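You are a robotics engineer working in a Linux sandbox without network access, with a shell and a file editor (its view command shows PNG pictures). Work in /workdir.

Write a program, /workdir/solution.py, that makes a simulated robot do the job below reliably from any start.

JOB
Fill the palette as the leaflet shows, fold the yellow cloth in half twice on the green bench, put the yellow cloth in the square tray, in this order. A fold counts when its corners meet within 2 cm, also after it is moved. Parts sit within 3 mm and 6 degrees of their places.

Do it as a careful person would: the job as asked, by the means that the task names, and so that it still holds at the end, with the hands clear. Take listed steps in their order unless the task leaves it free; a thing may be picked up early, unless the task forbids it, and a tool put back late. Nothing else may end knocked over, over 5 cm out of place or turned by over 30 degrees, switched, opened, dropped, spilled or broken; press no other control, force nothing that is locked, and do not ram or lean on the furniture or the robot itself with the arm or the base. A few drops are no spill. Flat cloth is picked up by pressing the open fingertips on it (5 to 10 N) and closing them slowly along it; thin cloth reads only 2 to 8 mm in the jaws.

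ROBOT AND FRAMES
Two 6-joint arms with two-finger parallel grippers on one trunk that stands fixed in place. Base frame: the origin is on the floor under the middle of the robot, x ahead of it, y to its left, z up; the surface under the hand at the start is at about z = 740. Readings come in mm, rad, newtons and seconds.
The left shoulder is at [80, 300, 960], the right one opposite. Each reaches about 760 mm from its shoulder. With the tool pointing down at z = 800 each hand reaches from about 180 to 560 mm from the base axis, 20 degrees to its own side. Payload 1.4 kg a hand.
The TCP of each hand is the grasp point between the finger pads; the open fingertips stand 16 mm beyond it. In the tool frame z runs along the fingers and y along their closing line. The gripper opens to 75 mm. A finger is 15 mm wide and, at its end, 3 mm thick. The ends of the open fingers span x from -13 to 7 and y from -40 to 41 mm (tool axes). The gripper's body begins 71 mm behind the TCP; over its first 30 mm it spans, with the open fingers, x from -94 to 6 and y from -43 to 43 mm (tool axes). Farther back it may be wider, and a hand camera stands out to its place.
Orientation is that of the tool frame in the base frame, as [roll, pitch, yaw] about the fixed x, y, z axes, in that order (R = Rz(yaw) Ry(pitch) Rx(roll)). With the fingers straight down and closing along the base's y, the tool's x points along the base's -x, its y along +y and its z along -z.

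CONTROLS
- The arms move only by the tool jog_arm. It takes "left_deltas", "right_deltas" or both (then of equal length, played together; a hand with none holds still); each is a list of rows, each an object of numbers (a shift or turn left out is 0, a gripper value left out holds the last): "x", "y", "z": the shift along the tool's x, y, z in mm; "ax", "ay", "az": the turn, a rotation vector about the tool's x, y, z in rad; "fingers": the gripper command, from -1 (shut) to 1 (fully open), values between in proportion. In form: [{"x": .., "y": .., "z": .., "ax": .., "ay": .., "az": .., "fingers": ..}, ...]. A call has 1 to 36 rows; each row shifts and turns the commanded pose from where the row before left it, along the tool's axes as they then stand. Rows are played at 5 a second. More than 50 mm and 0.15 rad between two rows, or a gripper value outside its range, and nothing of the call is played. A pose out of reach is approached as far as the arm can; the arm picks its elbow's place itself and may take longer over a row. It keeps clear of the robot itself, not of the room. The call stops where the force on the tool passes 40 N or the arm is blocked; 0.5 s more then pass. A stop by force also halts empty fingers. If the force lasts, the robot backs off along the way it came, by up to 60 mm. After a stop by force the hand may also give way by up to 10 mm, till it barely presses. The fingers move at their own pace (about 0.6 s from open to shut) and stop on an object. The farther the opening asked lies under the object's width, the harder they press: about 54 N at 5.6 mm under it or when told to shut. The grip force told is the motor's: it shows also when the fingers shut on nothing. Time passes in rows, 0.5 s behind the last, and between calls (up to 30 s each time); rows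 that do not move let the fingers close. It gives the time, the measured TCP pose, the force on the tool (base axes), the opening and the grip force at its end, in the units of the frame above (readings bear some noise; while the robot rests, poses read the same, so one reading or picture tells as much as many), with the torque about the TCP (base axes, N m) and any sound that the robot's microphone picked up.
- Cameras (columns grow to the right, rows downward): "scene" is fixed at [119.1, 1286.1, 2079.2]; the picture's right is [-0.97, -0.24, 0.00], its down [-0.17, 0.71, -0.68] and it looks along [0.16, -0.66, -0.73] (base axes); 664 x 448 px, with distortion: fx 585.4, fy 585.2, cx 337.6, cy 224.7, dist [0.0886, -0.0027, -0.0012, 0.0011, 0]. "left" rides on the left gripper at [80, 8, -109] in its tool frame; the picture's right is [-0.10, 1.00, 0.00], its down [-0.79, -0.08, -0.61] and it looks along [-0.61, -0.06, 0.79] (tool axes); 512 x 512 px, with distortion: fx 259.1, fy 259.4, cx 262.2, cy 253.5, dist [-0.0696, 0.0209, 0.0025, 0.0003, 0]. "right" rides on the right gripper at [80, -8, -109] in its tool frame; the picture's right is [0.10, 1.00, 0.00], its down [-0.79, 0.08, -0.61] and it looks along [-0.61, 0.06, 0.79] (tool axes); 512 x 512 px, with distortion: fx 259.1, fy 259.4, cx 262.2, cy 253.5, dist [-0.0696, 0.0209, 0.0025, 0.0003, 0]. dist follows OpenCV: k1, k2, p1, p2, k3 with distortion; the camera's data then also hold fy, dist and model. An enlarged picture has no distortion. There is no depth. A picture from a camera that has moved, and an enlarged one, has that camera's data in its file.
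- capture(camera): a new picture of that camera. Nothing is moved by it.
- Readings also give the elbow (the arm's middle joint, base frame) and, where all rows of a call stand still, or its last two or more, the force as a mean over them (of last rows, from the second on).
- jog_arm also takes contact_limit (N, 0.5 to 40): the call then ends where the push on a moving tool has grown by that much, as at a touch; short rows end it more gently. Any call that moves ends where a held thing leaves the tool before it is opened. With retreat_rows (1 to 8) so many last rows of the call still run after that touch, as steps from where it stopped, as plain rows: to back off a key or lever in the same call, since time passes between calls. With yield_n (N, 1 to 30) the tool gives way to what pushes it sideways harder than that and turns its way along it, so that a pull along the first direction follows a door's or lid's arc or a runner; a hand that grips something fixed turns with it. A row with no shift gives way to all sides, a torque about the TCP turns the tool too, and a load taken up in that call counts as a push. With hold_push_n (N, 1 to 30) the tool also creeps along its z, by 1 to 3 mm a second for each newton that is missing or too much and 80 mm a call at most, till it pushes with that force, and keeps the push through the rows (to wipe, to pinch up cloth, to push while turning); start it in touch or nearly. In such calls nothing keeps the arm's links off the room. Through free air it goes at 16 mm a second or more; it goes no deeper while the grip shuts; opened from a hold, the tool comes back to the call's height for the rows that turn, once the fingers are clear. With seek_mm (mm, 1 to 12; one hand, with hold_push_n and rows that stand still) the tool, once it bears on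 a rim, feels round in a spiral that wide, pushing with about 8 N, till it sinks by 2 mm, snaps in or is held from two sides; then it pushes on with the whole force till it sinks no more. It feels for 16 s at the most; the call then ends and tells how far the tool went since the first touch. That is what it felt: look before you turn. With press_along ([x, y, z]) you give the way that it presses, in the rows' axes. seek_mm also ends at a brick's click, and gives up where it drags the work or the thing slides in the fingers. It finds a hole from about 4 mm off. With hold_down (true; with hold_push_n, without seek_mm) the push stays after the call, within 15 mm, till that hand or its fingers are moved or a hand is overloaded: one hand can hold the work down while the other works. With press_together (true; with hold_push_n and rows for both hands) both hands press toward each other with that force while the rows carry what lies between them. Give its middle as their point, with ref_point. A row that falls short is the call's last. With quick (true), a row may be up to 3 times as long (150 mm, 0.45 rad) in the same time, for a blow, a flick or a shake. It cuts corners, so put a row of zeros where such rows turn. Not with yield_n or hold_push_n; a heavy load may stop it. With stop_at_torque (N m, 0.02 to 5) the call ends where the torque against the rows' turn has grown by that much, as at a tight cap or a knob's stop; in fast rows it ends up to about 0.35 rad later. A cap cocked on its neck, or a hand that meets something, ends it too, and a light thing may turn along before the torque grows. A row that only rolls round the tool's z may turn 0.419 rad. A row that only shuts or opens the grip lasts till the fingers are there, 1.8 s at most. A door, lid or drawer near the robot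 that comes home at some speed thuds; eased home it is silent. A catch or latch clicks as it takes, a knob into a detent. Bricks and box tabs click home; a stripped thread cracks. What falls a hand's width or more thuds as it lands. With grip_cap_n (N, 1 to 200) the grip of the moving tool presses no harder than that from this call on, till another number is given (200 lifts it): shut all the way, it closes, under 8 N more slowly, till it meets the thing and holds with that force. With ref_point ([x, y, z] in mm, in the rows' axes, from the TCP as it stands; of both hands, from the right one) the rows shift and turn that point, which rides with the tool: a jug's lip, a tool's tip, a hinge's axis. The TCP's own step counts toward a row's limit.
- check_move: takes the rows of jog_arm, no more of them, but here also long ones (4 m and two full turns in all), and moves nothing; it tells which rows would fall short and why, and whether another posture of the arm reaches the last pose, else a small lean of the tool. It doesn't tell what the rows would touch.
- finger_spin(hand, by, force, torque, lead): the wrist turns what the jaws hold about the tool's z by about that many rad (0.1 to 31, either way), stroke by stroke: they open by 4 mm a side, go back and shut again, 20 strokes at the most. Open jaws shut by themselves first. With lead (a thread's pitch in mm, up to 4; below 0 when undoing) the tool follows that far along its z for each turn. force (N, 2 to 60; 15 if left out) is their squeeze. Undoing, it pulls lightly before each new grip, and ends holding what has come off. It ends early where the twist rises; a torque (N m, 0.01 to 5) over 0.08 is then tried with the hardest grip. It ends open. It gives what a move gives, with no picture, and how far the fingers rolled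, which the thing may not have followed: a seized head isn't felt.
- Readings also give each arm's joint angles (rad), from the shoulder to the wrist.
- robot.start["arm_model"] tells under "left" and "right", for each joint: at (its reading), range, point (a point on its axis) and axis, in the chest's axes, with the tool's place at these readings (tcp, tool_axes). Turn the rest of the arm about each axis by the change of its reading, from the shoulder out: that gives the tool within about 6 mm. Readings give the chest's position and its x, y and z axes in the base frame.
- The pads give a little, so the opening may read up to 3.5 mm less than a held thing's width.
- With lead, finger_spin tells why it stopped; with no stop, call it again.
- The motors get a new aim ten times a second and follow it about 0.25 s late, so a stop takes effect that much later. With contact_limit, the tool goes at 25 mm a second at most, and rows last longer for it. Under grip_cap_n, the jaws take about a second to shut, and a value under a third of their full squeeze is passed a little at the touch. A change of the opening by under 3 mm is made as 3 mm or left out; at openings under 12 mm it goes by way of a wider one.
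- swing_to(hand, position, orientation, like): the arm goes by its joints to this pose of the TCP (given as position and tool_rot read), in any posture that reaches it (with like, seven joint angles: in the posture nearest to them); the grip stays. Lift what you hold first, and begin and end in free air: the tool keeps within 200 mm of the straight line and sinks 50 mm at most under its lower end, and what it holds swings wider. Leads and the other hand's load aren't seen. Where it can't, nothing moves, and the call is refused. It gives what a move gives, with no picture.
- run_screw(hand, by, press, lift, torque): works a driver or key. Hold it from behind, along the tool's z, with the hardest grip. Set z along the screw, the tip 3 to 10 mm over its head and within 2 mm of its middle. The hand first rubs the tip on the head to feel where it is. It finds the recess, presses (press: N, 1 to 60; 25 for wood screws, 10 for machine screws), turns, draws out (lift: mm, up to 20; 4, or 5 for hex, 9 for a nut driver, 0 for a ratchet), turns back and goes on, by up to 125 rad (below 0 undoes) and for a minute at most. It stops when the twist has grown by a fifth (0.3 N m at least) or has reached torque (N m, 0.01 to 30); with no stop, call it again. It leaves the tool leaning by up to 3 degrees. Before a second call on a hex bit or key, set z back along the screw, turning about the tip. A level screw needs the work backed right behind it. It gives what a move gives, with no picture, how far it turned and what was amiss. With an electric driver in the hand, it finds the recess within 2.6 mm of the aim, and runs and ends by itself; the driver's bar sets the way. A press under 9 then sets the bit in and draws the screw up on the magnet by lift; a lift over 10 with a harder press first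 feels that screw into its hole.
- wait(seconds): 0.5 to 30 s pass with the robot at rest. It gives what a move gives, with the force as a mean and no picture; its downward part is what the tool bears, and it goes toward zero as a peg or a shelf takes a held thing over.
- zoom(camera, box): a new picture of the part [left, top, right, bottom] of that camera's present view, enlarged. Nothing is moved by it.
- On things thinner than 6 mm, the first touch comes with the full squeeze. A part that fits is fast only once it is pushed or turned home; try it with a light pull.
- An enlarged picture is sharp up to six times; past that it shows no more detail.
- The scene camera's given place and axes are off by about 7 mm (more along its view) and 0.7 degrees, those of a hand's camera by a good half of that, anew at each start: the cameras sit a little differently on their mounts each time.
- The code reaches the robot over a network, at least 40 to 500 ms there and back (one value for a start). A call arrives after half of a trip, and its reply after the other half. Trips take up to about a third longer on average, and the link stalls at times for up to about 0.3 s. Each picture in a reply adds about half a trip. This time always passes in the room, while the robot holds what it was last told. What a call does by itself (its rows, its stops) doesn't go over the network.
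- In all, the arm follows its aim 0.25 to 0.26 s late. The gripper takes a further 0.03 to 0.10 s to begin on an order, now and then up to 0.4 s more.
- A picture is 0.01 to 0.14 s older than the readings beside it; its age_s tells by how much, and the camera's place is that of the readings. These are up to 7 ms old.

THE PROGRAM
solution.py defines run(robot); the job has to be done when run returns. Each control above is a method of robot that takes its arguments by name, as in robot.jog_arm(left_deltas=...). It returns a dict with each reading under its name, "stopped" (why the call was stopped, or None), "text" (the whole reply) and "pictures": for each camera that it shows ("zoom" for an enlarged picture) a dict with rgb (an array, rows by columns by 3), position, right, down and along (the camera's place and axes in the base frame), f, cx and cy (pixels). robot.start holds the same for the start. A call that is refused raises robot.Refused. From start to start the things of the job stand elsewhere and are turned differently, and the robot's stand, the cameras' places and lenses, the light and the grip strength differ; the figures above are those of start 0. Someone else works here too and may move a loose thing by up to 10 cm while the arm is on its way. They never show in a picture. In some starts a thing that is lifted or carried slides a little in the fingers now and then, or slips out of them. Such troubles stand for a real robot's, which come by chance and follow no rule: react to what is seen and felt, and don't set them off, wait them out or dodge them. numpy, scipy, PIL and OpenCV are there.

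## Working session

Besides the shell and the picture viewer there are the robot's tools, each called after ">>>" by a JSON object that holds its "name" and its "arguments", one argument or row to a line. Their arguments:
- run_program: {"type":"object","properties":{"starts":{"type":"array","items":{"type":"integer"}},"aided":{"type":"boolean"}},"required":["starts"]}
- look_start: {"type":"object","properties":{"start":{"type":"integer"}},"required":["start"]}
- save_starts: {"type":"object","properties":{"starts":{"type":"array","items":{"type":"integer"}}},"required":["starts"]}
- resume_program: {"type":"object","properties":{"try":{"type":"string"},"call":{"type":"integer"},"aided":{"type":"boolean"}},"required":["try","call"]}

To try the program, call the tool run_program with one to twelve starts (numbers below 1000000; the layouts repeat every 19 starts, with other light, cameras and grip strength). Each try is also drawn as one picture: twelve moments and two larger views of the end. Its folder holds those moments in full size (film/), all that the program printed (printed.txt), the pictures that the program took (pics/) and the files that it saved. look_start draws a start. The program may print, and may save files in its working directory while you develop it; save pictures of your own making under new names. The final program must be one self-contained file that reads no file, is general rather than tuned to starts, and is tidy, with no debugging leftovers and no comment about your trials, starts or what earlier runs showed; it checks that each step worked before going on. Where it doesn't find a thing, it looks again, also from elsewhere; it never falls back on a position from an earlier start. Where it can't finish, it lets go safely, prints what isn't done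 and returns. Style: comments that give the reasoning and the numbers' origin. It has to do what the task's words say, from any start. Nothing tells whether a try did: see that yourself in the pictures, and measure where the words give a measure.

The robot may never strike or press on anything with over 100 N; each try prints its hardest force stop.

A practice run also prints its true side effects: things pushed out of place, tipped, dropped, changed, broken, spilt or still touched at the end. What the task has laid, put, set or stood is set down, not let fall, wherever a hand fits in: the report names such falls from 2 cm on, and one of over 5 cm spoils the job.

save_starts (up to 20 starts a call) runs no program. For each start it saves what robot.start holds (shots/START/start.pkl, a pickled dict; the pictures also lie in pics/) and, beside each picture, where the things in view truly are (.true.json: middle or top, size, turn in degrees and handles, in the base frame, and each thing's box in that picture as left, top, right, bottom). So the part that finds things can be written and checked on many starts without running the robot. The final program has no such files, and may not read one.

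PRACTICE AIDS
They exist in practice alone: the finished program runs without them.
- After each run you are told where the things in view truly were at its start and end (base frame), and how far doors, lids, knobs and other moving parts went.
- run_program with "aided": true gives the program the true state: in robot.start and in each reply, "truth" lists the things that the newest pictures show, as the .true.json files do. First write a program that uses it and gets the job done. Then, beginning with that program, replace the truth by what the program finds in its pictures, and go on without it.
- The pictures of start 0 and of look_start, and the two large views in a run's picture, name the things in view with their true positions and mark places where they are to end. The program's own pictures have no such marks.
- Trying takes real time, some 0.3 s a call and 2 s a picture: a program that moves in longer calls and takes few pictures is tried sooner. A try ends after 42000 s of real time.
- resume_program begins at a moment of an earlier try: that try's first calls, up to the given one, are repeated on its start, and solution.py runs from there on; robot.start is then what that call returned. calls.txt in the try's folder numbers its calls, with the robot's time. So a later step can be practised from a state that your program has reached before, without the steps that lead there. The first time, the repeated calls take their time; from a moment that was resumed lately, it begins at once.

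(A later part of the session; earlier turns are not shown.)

```bash
cd /workdir; wc -l src/*.py; cat src/70_fold.py
```

```text
   357 src/10_base.py
   163 src/20_view.py
   246 src/30_calib.py
   262 src/35_bench.py
   225 src/40_pans.py
   338 src/45_fill.py
    49 src/50_tray.py
   241 src/60_clothsee.py
   714 src/70_fold.py
    46 src/90_run.py
  2641 total


# ------------------------------------------------------------------ spreading and folding the cloth

PRESS = 7.0   # N, within the 5 to 10 that flat cloth needs
BEYOND = 6.0  # the outer finger stands on the bench this far beyond the cloth, and ploughs its rim into the jaws
ASIDE = 25.0  # an edge is held this far from its corner
FLAP = 33.0   # so much cloth lies ahead of the jaws once it has unrolled from them and is stroked flat
STAGGER = 4.0  # the top layer is laid this far to the left, for in the second fold it has the shorter way
BITE = 36.0   # the jaws' opening at a rim
ONE_LAYER = 2.85  # a loop of one layer reads 1.6 to 2.8 mm in the jaws
RIGHTMOST = 42.0  # with the cloth's middle at this y, the upright left hand still reaches its right edge
ROOM = 38.0   # between cloth and palette: the cloth lands up to 15 mm off, and a border that touches is rucked up
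PARTINGS = np.array([level(angle) for angle in np.pi / 2 + 0.15 * np.arange(-8, 9)])
# More lean toward the other hand, and lean away from the robot.
EASINGS = sorted(((lean, out) for lean in np.arange(-5, 8) / 10 for out in np.arange(10) / 10), key=lambda easing: abs(easing[0]) + easing[1])


def extents(arm, T):
    """How far a hand, its wrist and its shoulder reach toward the other arm's side, for each of the PARTINGS."""
    wrist = apply(arm.read_of(T), -WRIST_TO_TCP)
    along = arm.side * np.vstack([apply(T, hand_points(42)), wrist, arm.base]) @ PARTINGS.T
    along[-2:] -= 75  # with a gap of 35 mm, the wrists stay 10 mm farther apart than the robot demands
    return -along.min(0)


class Hold:
    """Where the fingertips are to stand at an end of the cloth, and along which heading the jaws close there."""

    def __init__(self, end, turn):
        """At a flat corner they plough the edge that leaves its diagonal at `turn`; anything else they take from both sides."""
        self.end = end
        self.lean = self.floor = None  # the hand's lean, and the fingertips' height as read on the bench
        if end.flat:
            self.opening, self.aside, self.across, self.along = BITE, ASIDE, heading(end.inward) - turn, level(heading(end.inward) + turn)
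        else:
            self.opening, self.aside, self.across, self.along = 44.0, 13.0, heading(end.inward) + np.pi / 2, end.inward
        self.tips = end.point + self.along * self.aside + level(self.across) * (self.opening / 2 - BEYOND) * end.flat

    def moved_by(self, view):
        """How far from its place a picture from close by shows the end; None if it isn't there."""
        end = self.end
        last = outermost(view, end.point + UP * end.height, -end.inward, 32)
        if last is not None and not end.flat:
            places = yellow_near(view, last, 36) - last
            aside = places[places @ end.inward < 17] @ level(self.across)
            last = last + level(self.across) * (aside.min() + aside.max()) / 2
            self.opening = np.clip(np.ptp(aside) + 14, 34, 56)
        return None if last is None else at_height(last - end.point, 0)


class Folder:
    """Spreads the cloth between palette and tray, folds it twice and lays it in the tray."""

    def __init__(self, rig, palette):
        self.rig, self.palette, self.chance = rig, palette, np.random.default_rng(0)
        self.bench = self.cloth = None
        self.tray = self.tray_home = self.tray_aside = None
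        self.place = None    # the middle of the spread cloth
        self.spot = None     # where to look for the cloth
        self.hem = None      # the x of the folded cloth's near edge
        self.line = None     # the y midway between the hands that hold it
        self.holds = {}
        self.used = []       # places where the jaws have just let go of the cloth
        self.missed = []     # and where they found nothing to take
        self.far_next = False
        self.folded = False  # well or not
        self.rounds = 0      # of spreading, since the last fold
        self.tries = [0, 0]  # at the first fold and at the second
        self.gap = None      # between the corners, as seen in the tray

    # ---- making room

    def look_round(self):
        self.bench = survey(self.rig, self.palette)
        self.tray = find_tray(self.bench.views)
        note('tray', self.tray[:3, 3], round(heading(self.tray[:3, 0]), 2), 'true', TRUTH['square tray']['centre'], TRUTH['square tray']['yaw'], 'log', len(LOG))  #dev

    def move_tray(self, goal, within, turn):
        """Slides the tray till it is seen to stand near a pose, for it may swivel in the jaws; tells whether it had to."""
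        for slides in range(5):
            miss = inverse(goal) @ self.tray
            left_over = wrap(4 * heading(miss[:3, 0])) / 4
            if norm(miss[:3, 3]) < within and abs(left_over) < turn:
                return slides > 0
            self.rig.move(self.rig.left, above(self.rig.left), parked(self.rig.left))
            note('slide to', goal[:3, 3], round(heading(goal[:3, 0]), 2))  #dev
            try:
                slide_tray(self.rig, self.bench, self.tray, pose(goal[:3, 3], rot_z(-left_over) @ self.tray[:3, :3]))
            except Disturbed:
                note('TROUBLE slide', traceback.format_exc()[-200:])  #dev
                self.put_down()
            self.look_round()
        raise Disturbed("the tray doesn't go where it is wanted")

    def plan_room(self):
        """Chooses where the cloth is to lie, and where the tray is to stand meanwhile, to the right of it."""
        self.look_round()
        bench, points = self.bench, Bench.grid.points(BENCH)
        x, y = points[..., 0], points[..., 1]
        self.hem = max(bench.near + 35, 285)  # nearer than that, a hand's camera meets the robot
        board = ndimage.binary_opening(bench.wood & (self.out_from_tray(points) > 25) & (bench.to_cloth > 12), iterations=4)
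        by_palette, by_board = (y[thing & (x > 240) & (x < self.hem + SIDE) & (y > 0)].min(initial=400) - SIDE / 2 for thing in (bench.palette, board))
        # Each hand has to reach the other one's side of the cloth; for that, its edge may lie on the thin board.
        middle = np.clip(min(by_palette - ROOM + 4, by_board - 10), RIGHTMOST, 65)
        # Where the leaflet stands close, the open cloth has to lie nearer than the folded one.
        far = bench.far[abs(y[:, 0] - middle) < SIDE / 2].min()
        self.spot = self.place = np.array([np.clip(far - SIDE - 10, max(bench.near + 35, 245), self.hem) + SIDE / 2, middle, BENCH])
        # The tray's middle stays 50 mm from the bench's end, which pictures show up to 15 mm too far out.
        aside = max(bench.right_end + 65, min(middle - SIDE / 2 - 75 - TRAY_HALF, self.tray[1, 3]))
        self.tray_home, self.tray_aside = self.tray, pose([self.hem + 86, aside, TRAY_FLOOR])
        note('room', self.place, 'end', round(bench.right_end))  #dev

    def out_from_tray(self, points):
        """How far points lie outside the tray's walls."""
        return np.abs(apply(inverse(self.tray), points)[..., :2]).max(-1) - TRAY_HALF

    # ---- taking hold

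    def ways_to(self, arm, hold):
        """The poses, each with its cost, in which the fingers come down on a hold beside the palette and the tray."""
        ways = []
        for turn in (0, 0.2, -0.2) if hold.end.flat else (0, 0.3, -0.3, 0.6, -0.6, 0.9, -0.9):
            for cost, T in stances(self.bench, arm, hold.tips, hold.across + turn):
                fingers = apply(T, finger_points(hold.opening))
                on_palette = within(*apply(inverse(self.palette), fingers).T[:2], np.add(PALETTE_HALF, 3))
                on_wall = abs(self.out_from_tray(fingers) + TRAY_WALL / 2) < 8
                if not (on_palette | on_wall).any():
                    ways.append((cost + 0.9 * abs(turn), T))
        return ways

    def grips_for(self, holds):
        """The cheapest stances ({arm: pose}) for holds ({arm: Hold}) that leave a gap between the hands, or None."""
        arms, costs, poses = self.rig.arms, [], []
        tips = [holds[arm].tips if arm in holds else tips_of(arm.pose) for arm in arms]
        for arm in arms:
            # Each hand has to face the other one, or the edge between them twists.
            line = unit(tips[1] - tips[0]) * arm.side
            ways = [(cost, T) for cost, T in self.ways_to(arm, holds[arm]) if level(yaw_of(T)) @ line > -0.2] if arm in holds else [(0, arm.pose)]
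            costs.append([cost for cost, _ in ways])
            poses.append([T for _, T in ways])
        if not all(poses):
            return None
        reach = [np.array([extents(arm, T) for T in each]) for arm, each in zip(arms, poses)]
        cost = np.add.outer(*costs)
        cost[(reach[0][:, None] + reach[1][None]).min(2) > -35] = np.inf
        best = np.unravel_index(cost.argmin(), cost.shape)
        return {arm: each[index] for arm, each, index in zip(arms, poses, best) if arm in holds} if cost[best] < np.inf else None

    def is_fresh(self, point):
        return all(norm(point - other) > 25 for other in self.missed)

    def pairs(self):
        """Pairs of ends, the likeliest neighbouring corners first: (holds, 1 if the cloth lies on the robot's side of them, else -1)."""
        cloth, pairs = self.cloth, []
        ends = [end for end in cloth.ends() if self.is_fresh(end.point)]
        for left, right in ((a, b) for a in ends for b in ends if a.point[1] > b.point[1] + 60):
            line = right.point - left.point
            beyond = np.mean((cloth.points - left.point) @ np.cross(UP, line) > 0)
            # Neighbours are at most a side apart, and have most of the cloth on one side of their line.
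            cost = 3.5 * max(0, min(beyond, 1 - beyond) - 0.2) + 4 * (norm(line) > SIDE + 25) - norm(line) / 180
            cost += 1.2 * max(0, abs(heading(line) + np.pi / 2) - 0.4)
            # A pleat or twist that was held only falls out when the cloth hangs from its other ends.
            cost += sum(0.9 * any(norm(end.point - point) < 70 for point in self.used) - end.merit for end in (left, right))
            cost += 0.2 * min(self.rounds, 3) * self.chance.normal()  # the same choice might lead to the same heap again
            way = 1 if beyond < 0.5 else -1
            # Laid down away from the robot, the cloth turns its untouched corners to the hands.
            pairs.append((cost - 0.25 * way, {self.rig.left: Hold(left, way * np.pi / 4), self.rig.right: Hold(right, -way * np.pi / 4)}, way))
        return [pair[1:] for pair in sorted(pairs, key=lambda pair: pair[0])]

    def catch(self, arm, T, hold):
        """Pinches an end of the cloth, after a close look at it, till the jaws hold it."""
        rig = self.rig
        self.missed.append(hold.end.point)
        for _ in range(3):
            rig.move(arm, above(arm, BENCH + 40, T), opening=hold.opening)
            moved = hold.moved_by(rig.look(arm, hold.end.point, 140))
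            note('  sight', arm.name, hold.end.flat, hold.end.point, moved, 'true', min(own() - hold.end.point, key=norm), 'log', len(LOG) - 1)  #dev
            if moved is None:
                raise Disturbed("the cloth isn't where it was")
            hold.tips, hold.end.point = hold.tips + moved, hold.end.point + moved
            T = (self.grips_for({arm: hold}) or {arm: eased(arm, shifted(T, moved))})[arm]
            if norm(rot_vector(T[:3, :3].T @ arm.pose[:3, :3])) > 0.2:
                rig.move(arm, above(arm, BENCH + 40, T))
            pinch(rig, arm, T, hold.opening, PRESS)
            slid, w0 = tips_of(arm.pose) - tips_of(T), arm.width  #dev
            hold.floor, hold.aside = tips_of(arm.pose)[2], (tips_of(arm.pose) - hold.end.point) @ hold.along
            rig.play({arm: [above(arm, BENCH + 22, arm.pose)]}, step=10)
            note('  pinch', arm.name, 'slid', slid, 'w', w0, arm.width, 'lean', round(np.arccos(-T[2, 2]), 2), 'yaw', round(yaw_of(T) / DEG), 'held', min(apply(inverse(arm.pose), own()), key=norm))  #dev
            if arm.width > 1.2:
                hold.lean = np.arcsin(T[:3, 2] @ level(yaw_of(T)))
                self.holds[arm] = hold
                self.missed.pop()
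                return
            rig.fingers([arm], 30, 2)
            rig.move(arm, above(arm, BENCH + 40, arm.pose), step=15)
            hold.tips, hold.opening = hold.tips + (level(hold.across) if hold.end.flat else hold.end.inward) * 3, hold.opening + 6
        raise Disturbed("the jaws don't catch the cloth")

    def take(self, holds):
        """Brings the hands in from their own sides and takes the holds, the doubtful one first; tells whether they get at them."""
        grips = self.grips_for(holds)
        if grips is None:
            return False
        note('TAKE', [(a.name, bool(h.end.flat), round(float(h.end.merit), 1), int(norm(own() - h.end.point).argmin()), round(norm(own() - h.end.point).min())) for a, h in holds.items()])  #dev
        wide = {arm: arm.within_reach(shifted(T, [0, arm.side * 50, 110])) for arm, T in grips.items()}
        self.rig.move_both({arm: [above(arm), wide[arm], above(arm, BENCH + 70, T)] for arm, T in grips.items()}, opening=40)
        for arm in sorted(grips, key=lambda arm: holds[arm].end.flat):
            self.catch(arm, grips[arm], holds[arm])
        return True

    def let_go(self, arms, opening=30):
        self.rig.fingers(arms, opening, 2)
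        self.rig.move_both({arm: [above(arm, tips_of(arm.pose)[2] + 45, arm.pose)] for arm in arms}, step=20)

    def put_down(self):
        """After a mishap: lowers what the hands still hold onto the middle of the bench, and lets go of it."""
        rig = self.rig
        holding = [arm for arm in rig.arms if arm.opening == 0 and arm.width > 0.3 and tips_of(arm.pose)[2] > BENCH + 60]
        if holding:
            half = np.clip(self.span() / 2, 120, 135) if len(holding) == 2 else 0
            if len(holding) == 1:
                rig.fingers([rig.other(holding[0])], 30, 2)
                step_aside(rig, rig.other(holding[0]), 150)
            rig.play({arm: [arm.within_reach(leaning(arm, self.place + [x, arm.side * half, up], -arm.side * (np.pi / 2 if half else 0), 0.03))
                            for x, up in ((-100, 240), (60, 25))] for arm in holding}, step=30)
        rig.fingers(rig.arms, 30, 2)
        for arm in sorted(rig.arms, key=lambda arm: -tips_of(arm.pose)[2]):
            step_aside(rig, arm, 50)

    def span(self):
        return norm(tips_of(self.rig.left.pose) - tips_of(self.rig.right.pose))

    def offset(self):
        """How far the middle of the held edge lies to the left of the point midway between the hands."""
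        return sum(arm.side * hold.aside for arm, hold in self.holds.items()) / 2

    def holding(self, arm, tips, along=0.0):
< truncated lines 251-479 >
...  way = unit(corners[rig.left] - corners[rig.right])
        far = np.cross(way, UP)
        self.let_unroll(self.over_hem(corners, half, (20, 44), (9, 25), (0, 8), step=14), -far)
        report('DROPPED')  #dev
        self.folded, self.rounds, self.spot = True, 0, at_height([self.hem + 75, self.place[1]], BENCH)
        self.tries[0] += 1
        for arm in rig.arms:
            iron(rig, self.bench, arm, corners[arm] - way * arm.side * 16, -far)
        report('FOLD1')  #dev
        return True

    # ---- checking a fold, and undoing it

    def gap_at(self, arm):
        """How far apart the corners lie that ought to meet at the folded cloth's near corner on a hand's side.

        One picture is taken from outside and one from above. A kink or a stain may pass for a rim in one, so the better counts.
        """
        rig, gaps = self.rig, []
        way, far = self.cloth.axes()
        corner, outward = self.cloth.frame()[3 if arm is rig.left else 0], unit(way * arm.side - far)
        other = rig.other(arm)
        rig.move(other, above(other, BENCH + 130, shifted(other.goal, [0, other.side * max(0, 330 - other.side * other.goal[1, 3]), 0])))
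        for lean in (0.28, 0.0):
            poses = (above(arm, BENCH + 55, camera_on(arm, hand_down(heading(-outward) + turn, lean), corner, 190, (0, -0.35)))
                     for turn in (0, 0.3, -0.3, 0.6, -0.6, 0.9, -0.9))
            T = next((T for T in poses if self.bench.allows(arm, T, BENCH + 45, 0.04)), None)
            if T is None:
                continue
            rig.move(arm, T, opening=JAW)
            view = rig.look(arm, corner, 170)
            points = stacked_corners(view, corner, outward)
            if points is not None:
                ray = unit(points[0] - view.pose[:3, 3])
                points = points - np.outer(points @ ray, ray)  # a picture doesn't tell how far away they are
                gaps.append(norm(points[:, None] - points).max())
        note('  GAP', arm.name, np.round(gaps), 'log', len(LOG) - 1); DEV_GAP(gaps)  #dev
        return min(gaps, default=np.inf)

    def open_up(self):
        """Turns the top layer back from the near left corner: first the second fold's, then the first one's.

        That leaves the hem's corners free, for the next try to begin with.
        """
        rig, arm, frame = self.rig, self.rig.left, self.cloth.frame()
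        twice = frame[3, 1] - frame[0, 1] < 0.75 * SIDE
        rig.move(rig.right, parked(rig.right))
        site = self.take_top(arm, frame[3], np.pi / 2 if twice else 0.0, 2 * ONE_LAYER - 0.5 if twice else ONE_LAYER + 0.5)
        self.folded = twice
        way = np.array([0, -245.0, 0] if twice else [min(240, self.place[0] + SIDE / 2 - 10 - site[0]), -15, 0])
        self.trail(arm, *[(site + share * way, up) for share, up in ((0.2, 95), (0.53, 105), (0.82, 60), (1, 14))])

    # ---- the second fold, and the tray

    def sideways(self, arm, tips, way, pitch=0.0, lean=0.0):
        """A hand's pose with the jaws closing along `way`, and pitched toward it; more, or leant outward, where the reach needs it."""
        for more, out in EASINGS:
            T = pitched(on_tips(tips, hand_down(heading(way) - np.pi / 2, lean + out)), way, pitch + arm.side * more)
            if more >= 0 and self.bench.allows(arm, T, BENCH + 33, 0.05, 24):
                return T
        raise Disturbed("a point is out of reach")

    def ploughing(self, arm, rim, way, opening, lean):
        """The level stance from which a hand ploughs a rim; it is turned, and at last leant, where the reach needs it."""
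        for more, turn in sorted(((more, turn) for more in np.arange(14) / 20 for turn in np.arange(-5, 5) / 10), key=lambda each: each[0] + 0.4 * abs(each[1])):
            closing = level(heading(way) + turn)
            T = on_tips(rim + closing * (opening / 2 - BEYOND - 4 * abs(turn)), hand_down(heading(closing) - np.pi / 2, lean + more))
            stroke = [pitched(shifted(T, closing * go + UP * up), -closing, tilt) for go, up, tilt in ((0, -8, 0.05), (0, 14, 0.05), (opening / 3, 0, 0.17))]
            if all(self.bench.allows(arm, each, BENCH + 10, 0.03, opening) for each in stroke):
                return T
        raise Disturbed("the cloth's rim is out of reach")

    def plough(self, arm, corner, along, way, least, lean=0.0):
        """Takes all layers at the cloth's right edge, `along` it from a corner, till the jaws read `least`; `way` points into the cloth.

        Gives the corner's place, on the flat cloth, from the line that the jaws hold.
        """
        rig = self.rig
        for opening in BITE + np.array([0, 4, 8]):
            rig.move(arm, above(arm, BENCH + 45, self.ploughing(arm, corner + along, way, opening, lean)), opening=opening)
            view = rig.look(arm, corner + along, 200)
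            # Far from the corner, only the rim counts.
            corner = outermost(view, corner, -unit(way + unit(along)), 65) if norm(along) < 50 else corner
            rim = None if corner is None else outermost(view, corner + along, -way, 40, 8)
            if rim is None:
                raise Disturbed("the cloth isn't where it was")
            corner = at_height(corner, BENCH)
            corner = corner + way * ((rim - corner) @ way)
            note('  rim', arm.name, 'corner', corner, 'log', len(LOG) - 1); before = own()  #dev
            T = self.ploughing(arm, corner + along, way, opening, lean)
            # The cloth stays with the inner finger from where that comes down.
            down = pinch(rig, arm, T, opening, PRESS + 2, level(yaw_of(T) + np.pi / 2), 2.0, 2.0)
            held = at_height(corner - tips_of(down) - down[:3, 1] * opening / 2, 0)
            note('  PLOUGH', arm.name, opening, 'w', arm.width, 'down', tips_of(down) - tips_of(T), 'slid', tips_of(arm.pose) - tips_of(down), 'lean', round(np.arccos(-T[2, 2]), 2), round(yaw_of(T), 2), (own() - before)[IDX].astype(int).tolist(), 'corner', held[:2], 'held', DEV_HELD(arm))  #dev
            rig.play({arm: [above(arm, tips_of(arm.pose)[2] + 14, arm.pose)]}, step=10)
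            if arm.width > least:
                return held
            self.let_go([arm])
        raise Disturbed("the jaws don't catch the cloth")

    def sight_corner(self, arm, guess, way, onward, reach):
        """Where a corner of the cloth would lie if it were flat, from its two edges; these run back from it against `way` and along `onward`."""
        view = self.rig.look(arm, guess + (onward - way) * 20, 230)
        tip = outermost(view, guess, unit(way - onward), reach)
        if tip is None:
            return None
        edges = [outermost(view, tip + along * 40, out, 35, 6) for along, out in ((-way, -onward), (onward, way))]
        note('   sight', arm.name, 'tip', tip, 'edges', edges, 'true', min(own(), key=lambda p: norm(p - tip) + p[2]), 'log', len(LOG) - 1)  #dev
        hem, side = (tip if edge is None else edge for edge in edges)
        return at_height(hem + way * ((side - hem) @ way), BENCH)

    def fold_again(self):
        """Turns the right half of the doubled cloth over onto the left half, like a page.

        The left hand takes the two corners: it can end with its fingers pointing back along the
        page, which then slides out of them without a bend. The right hand takes the first fold's end.
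        """
        rig, frame = self.rig, self.cloth.frame()
        left, right = rig.arms
        way, far = self.cloth.axes()
        TAG[0] = 'fold2'  #dev
        lower = frame[3] - way * 12  # outlines show too large, and the plough drags the cloth a little
        draw_back(rig)
        rig.move_both({left: [self.sideways(left, frame[0] + way * 60 + far * 30 + UP * 110, way)],
                       right: [self.sideways(right, frame[1] - way * 130 + UP * 110, way, 0, -0.3)]}, opening=40)
        corner = self.plough(left, frame[0], far * 26, way, 2.35)
        self.tries[1] += 1
        starts = {left: at_height(tips_of(left.pose), BENCH)}
        rig.move(left, self.sideways(left, starts[left] + way * 8 + UP * 28, way, 0.15), step=12)
        report('  lifted'); note('   held', DEV_HELD(left)); rig.look(left, starts[left] + corner * 0.6, 130)  #dev
        # Pitched to the left, this hand makes room for the other one. It draws the fold's end along a little.
        rig.move(left, self.sideways(left, starts[left] + way * 30 + UP * 34, way, 0.68, 0.1), step=12)
        self.plough(right, frame[1] + (way - far) * 20, -far * 20, way, 1.2, -0.2)
        # The edge between the hands has 15 to 20 mm of slack. Pulled taut, it would fling them apart when one lets go.
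        starts[right] = at_height(tips_of(right.pose), BENCH) + far * 15
        span = (starts[right] - tips_of(left.pose)) @ far
        # From the lower corners to each hand, once the page lies flat; 11 mm of it unroll from the left jaws.
        holds = {left: way * (corner @ way + 11) - far * (corner @ far - 3)}
        holds[right] = far * (holds[left] @ far + span) - way * 42
        # How each hand is pitched and leant, at the start and at the end.
        turns = {left: np.array([(0.68, 0.1), (0.8, 0.0)]), right: np.array([(-0.55, -0.2), (-0.7, 0.1)])}

        def over(short, up):
            """The hands' poses `short` of where the cloth in their jaws would end on the lower corners."""
            share = 1 - short / (SIDE - 64)
            return {arm: self.sideways(arm, start + share * (lower + holds[arm] - start) + UP * max(up, 26 * (arm is right)), way,
                                       *turns[arm][0] + share * (turns[arm][1] - turns[arm][0])) for arm, start in starts.items()}

        def go(*stations, step=22):
            rig.move_both({arm: [over(*station)[arm] for station in stations] for arm in rig.arms}, step=step)
            if min(left.width, right.width) < 1:
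                raise Disturbed("the cloth slipped out of a hand")

        go((210, 60), step=15)
        report('  up'); note('   held', DEV_HELD(left), 'span', round(span))  #dev
        # The fold rolls only one way, so the page stays slack till the lower corners have been seen.
        go((170, 88), (130, 96), (95, 88), (70, 80), (50, 62), (34, 46))
        seen = self.sight_corner(left, lower, way, far, 40)
        report('  close'); note('   lower', lower, 'seen', seen, 'holds', holds[left][:2], 'held', DEV_HELD(left))  #dev
        lower = lower if seen is None or norm(seen - lower) > 30 else seen
        go((14, 26), (0, 14), step=12)
        rig.settle({left: over(0, 14)[left]}, 2.5, 1)
        report('  over'); note('   tips', [tips_of(arm.pose) for arm in rig.arms], 'off', [tips_of(arm.pose) - tips_of(over(0, 14)[arm]) for arm in rig.arms]); rig.look(left, lower, 180)  #dev
        # The hind finger stands while the jaws open, and the fold's end unrolls ahead of it.
        T = right.within_reach(shifted(right.pose, right.pose[:3, 1] * 8))
        right.aim = right.read
        rig.move(right, T, step=8, opening=22)
        rig.move(right, right.within_reach(shifted(T, UP * 45 - way * 15)), right.within_reach(shifted(T, UP * 90 - way * 110)), step=20)
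        report('  right off')  #dev
        left.aim = left.read
        T = shifted(left.pose, -left.pose[:3, 1] * 7)
        rig.move(left, T, step=7, opening=17)
        rig.move(left, shifted(T, way * 34 + UP * 12), shifted(T, way * 50 + UP * 50), step=10)
        self.spot = lower + (far - way) * SIDE / 4
        report('FOLD2'); rig.look(left, lower, 180)  #dev

    def put_in_tray(self):
        """Brings the tray up to the folded cloth, and draws the cloth over the wall by the middle of its last fold.

        The hand is pitched toward the cloth. That rolls the fold up into a stiff rod, which takes all layers along alike.
        """
        rig, arm, frame = self.rig, self.rig.left, self.cloth.frame()
        way, far = self.cloth.axes()
        TAG[0] = 'tray'  #dev
        middle = (frame[0] + frame[1]) / 2
        goal = pose(at_height(middle - way * (TRAY_HALF + 32), TRAY_FLOOR), rot_z(heading(far)))
        goal[0, 3] = max(goal[0, 3], self.bench.near + TRAY_HALF - 15)
        self.move_tray(goal, 14, 0.1)
        rig.move_both({rig.right: [parked(rig.right)], arm: [self.sideways(arm, middle + way * 30 + UP * 110, way)]}, opening=40)
        self.plough(arm, frame[0], far * 70, way, 2.0)
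        start = at_height(tips_of(arm.pose), BENCH)
        # The cloth trails 135 mm behind the jaws, in a tray that is 208 mm wide inside.
        inside = at_height(self.tray[:3, 3] - way * 56 - start + far * ((start - middle) @ far), 0)
        self.spot = self.tray[:3, 3]
        rig.move(arm, *[self.sideways(arm, start + share * inside + UP * up, way, 0.8) for share, up in
                        ((-0.03, 24), (0.03, 42), (0.12, 58), (0.45, 58), (0.8, 50), (0.92, 40), (1, 24))], step=16)
        self.let_go([arm], 26)
        report('TRAY')  #dev

    # ---- the steps

    def advance(self, stalled):
        """Looks at the cloth and does what comes next; tells whether it lies well folded in the tray."""
        rig = self.rig
        TAG[0] = 'look'  #dev
        cloth = self.cloth = see_cloth(rig, self.spot)
        DEV_SEEN(self)  #dev
        self.holds, self.spot = {}, cloth.middle
        in_tray, sound = self.out_from_tray(cloth.middle) < 0, self.folded and not stalled
        # The job allows 20 mm, and the pictures err by some. Every try leaves kinks, so the next is less and less likely to be better.
        first, second = 29 + 3 * self.tries[0], 20 + 2 * self.tries[1]
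        if sound and in_tray:
            TAG[0] = 'intray'  #dev
            self.gap = self.gap_at(rig.left)
            if self.out_from_tray(cloth.frame()).max() < 12 and self.gap < second + 2:
                return True
        elif sound and cloth.lies_as(SIDE / 2, SIDE / 2):
            TAG[0] = 'stack'  #dev
            if self.gap_at(rig.left) < second:
                return self.put_in_tray()
        elif sound and cloth.lies_as(SIDE, SIDE / 2):
            TAG[0] = 'check1'  #dev
            if all(self.gap_at(arm) < first for arm in rig.arms):
                return self.fold_again()
        TAG[0] = 'open' if self.folded else 'round%d' % self.rounds  #dev
        self.folded &= not in_tray
        if self.move_tray(self.tray_aside, 22, 0.14):
            self.spot = self.tray[:3, 3] if in_tray else self.spot
        elif in_tray or stalled:
            self.fetch()
        elif self.folded:
            self.open_up()
        else:
            self.spread()

    def fold_into_tray(self):
        mishaps = 0  # in a row
        self.plan_room()
        for _ in range(45):
            try:
                if self.advance(mishaps % 4 == 3):
                    return
                mishaps = 0
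            except Disturbed as error:
                trouble(error)  #dev
                mishaps += 1
                self.put_down()
        raise GiveUp("the cloth's corners don't come to meet")
```

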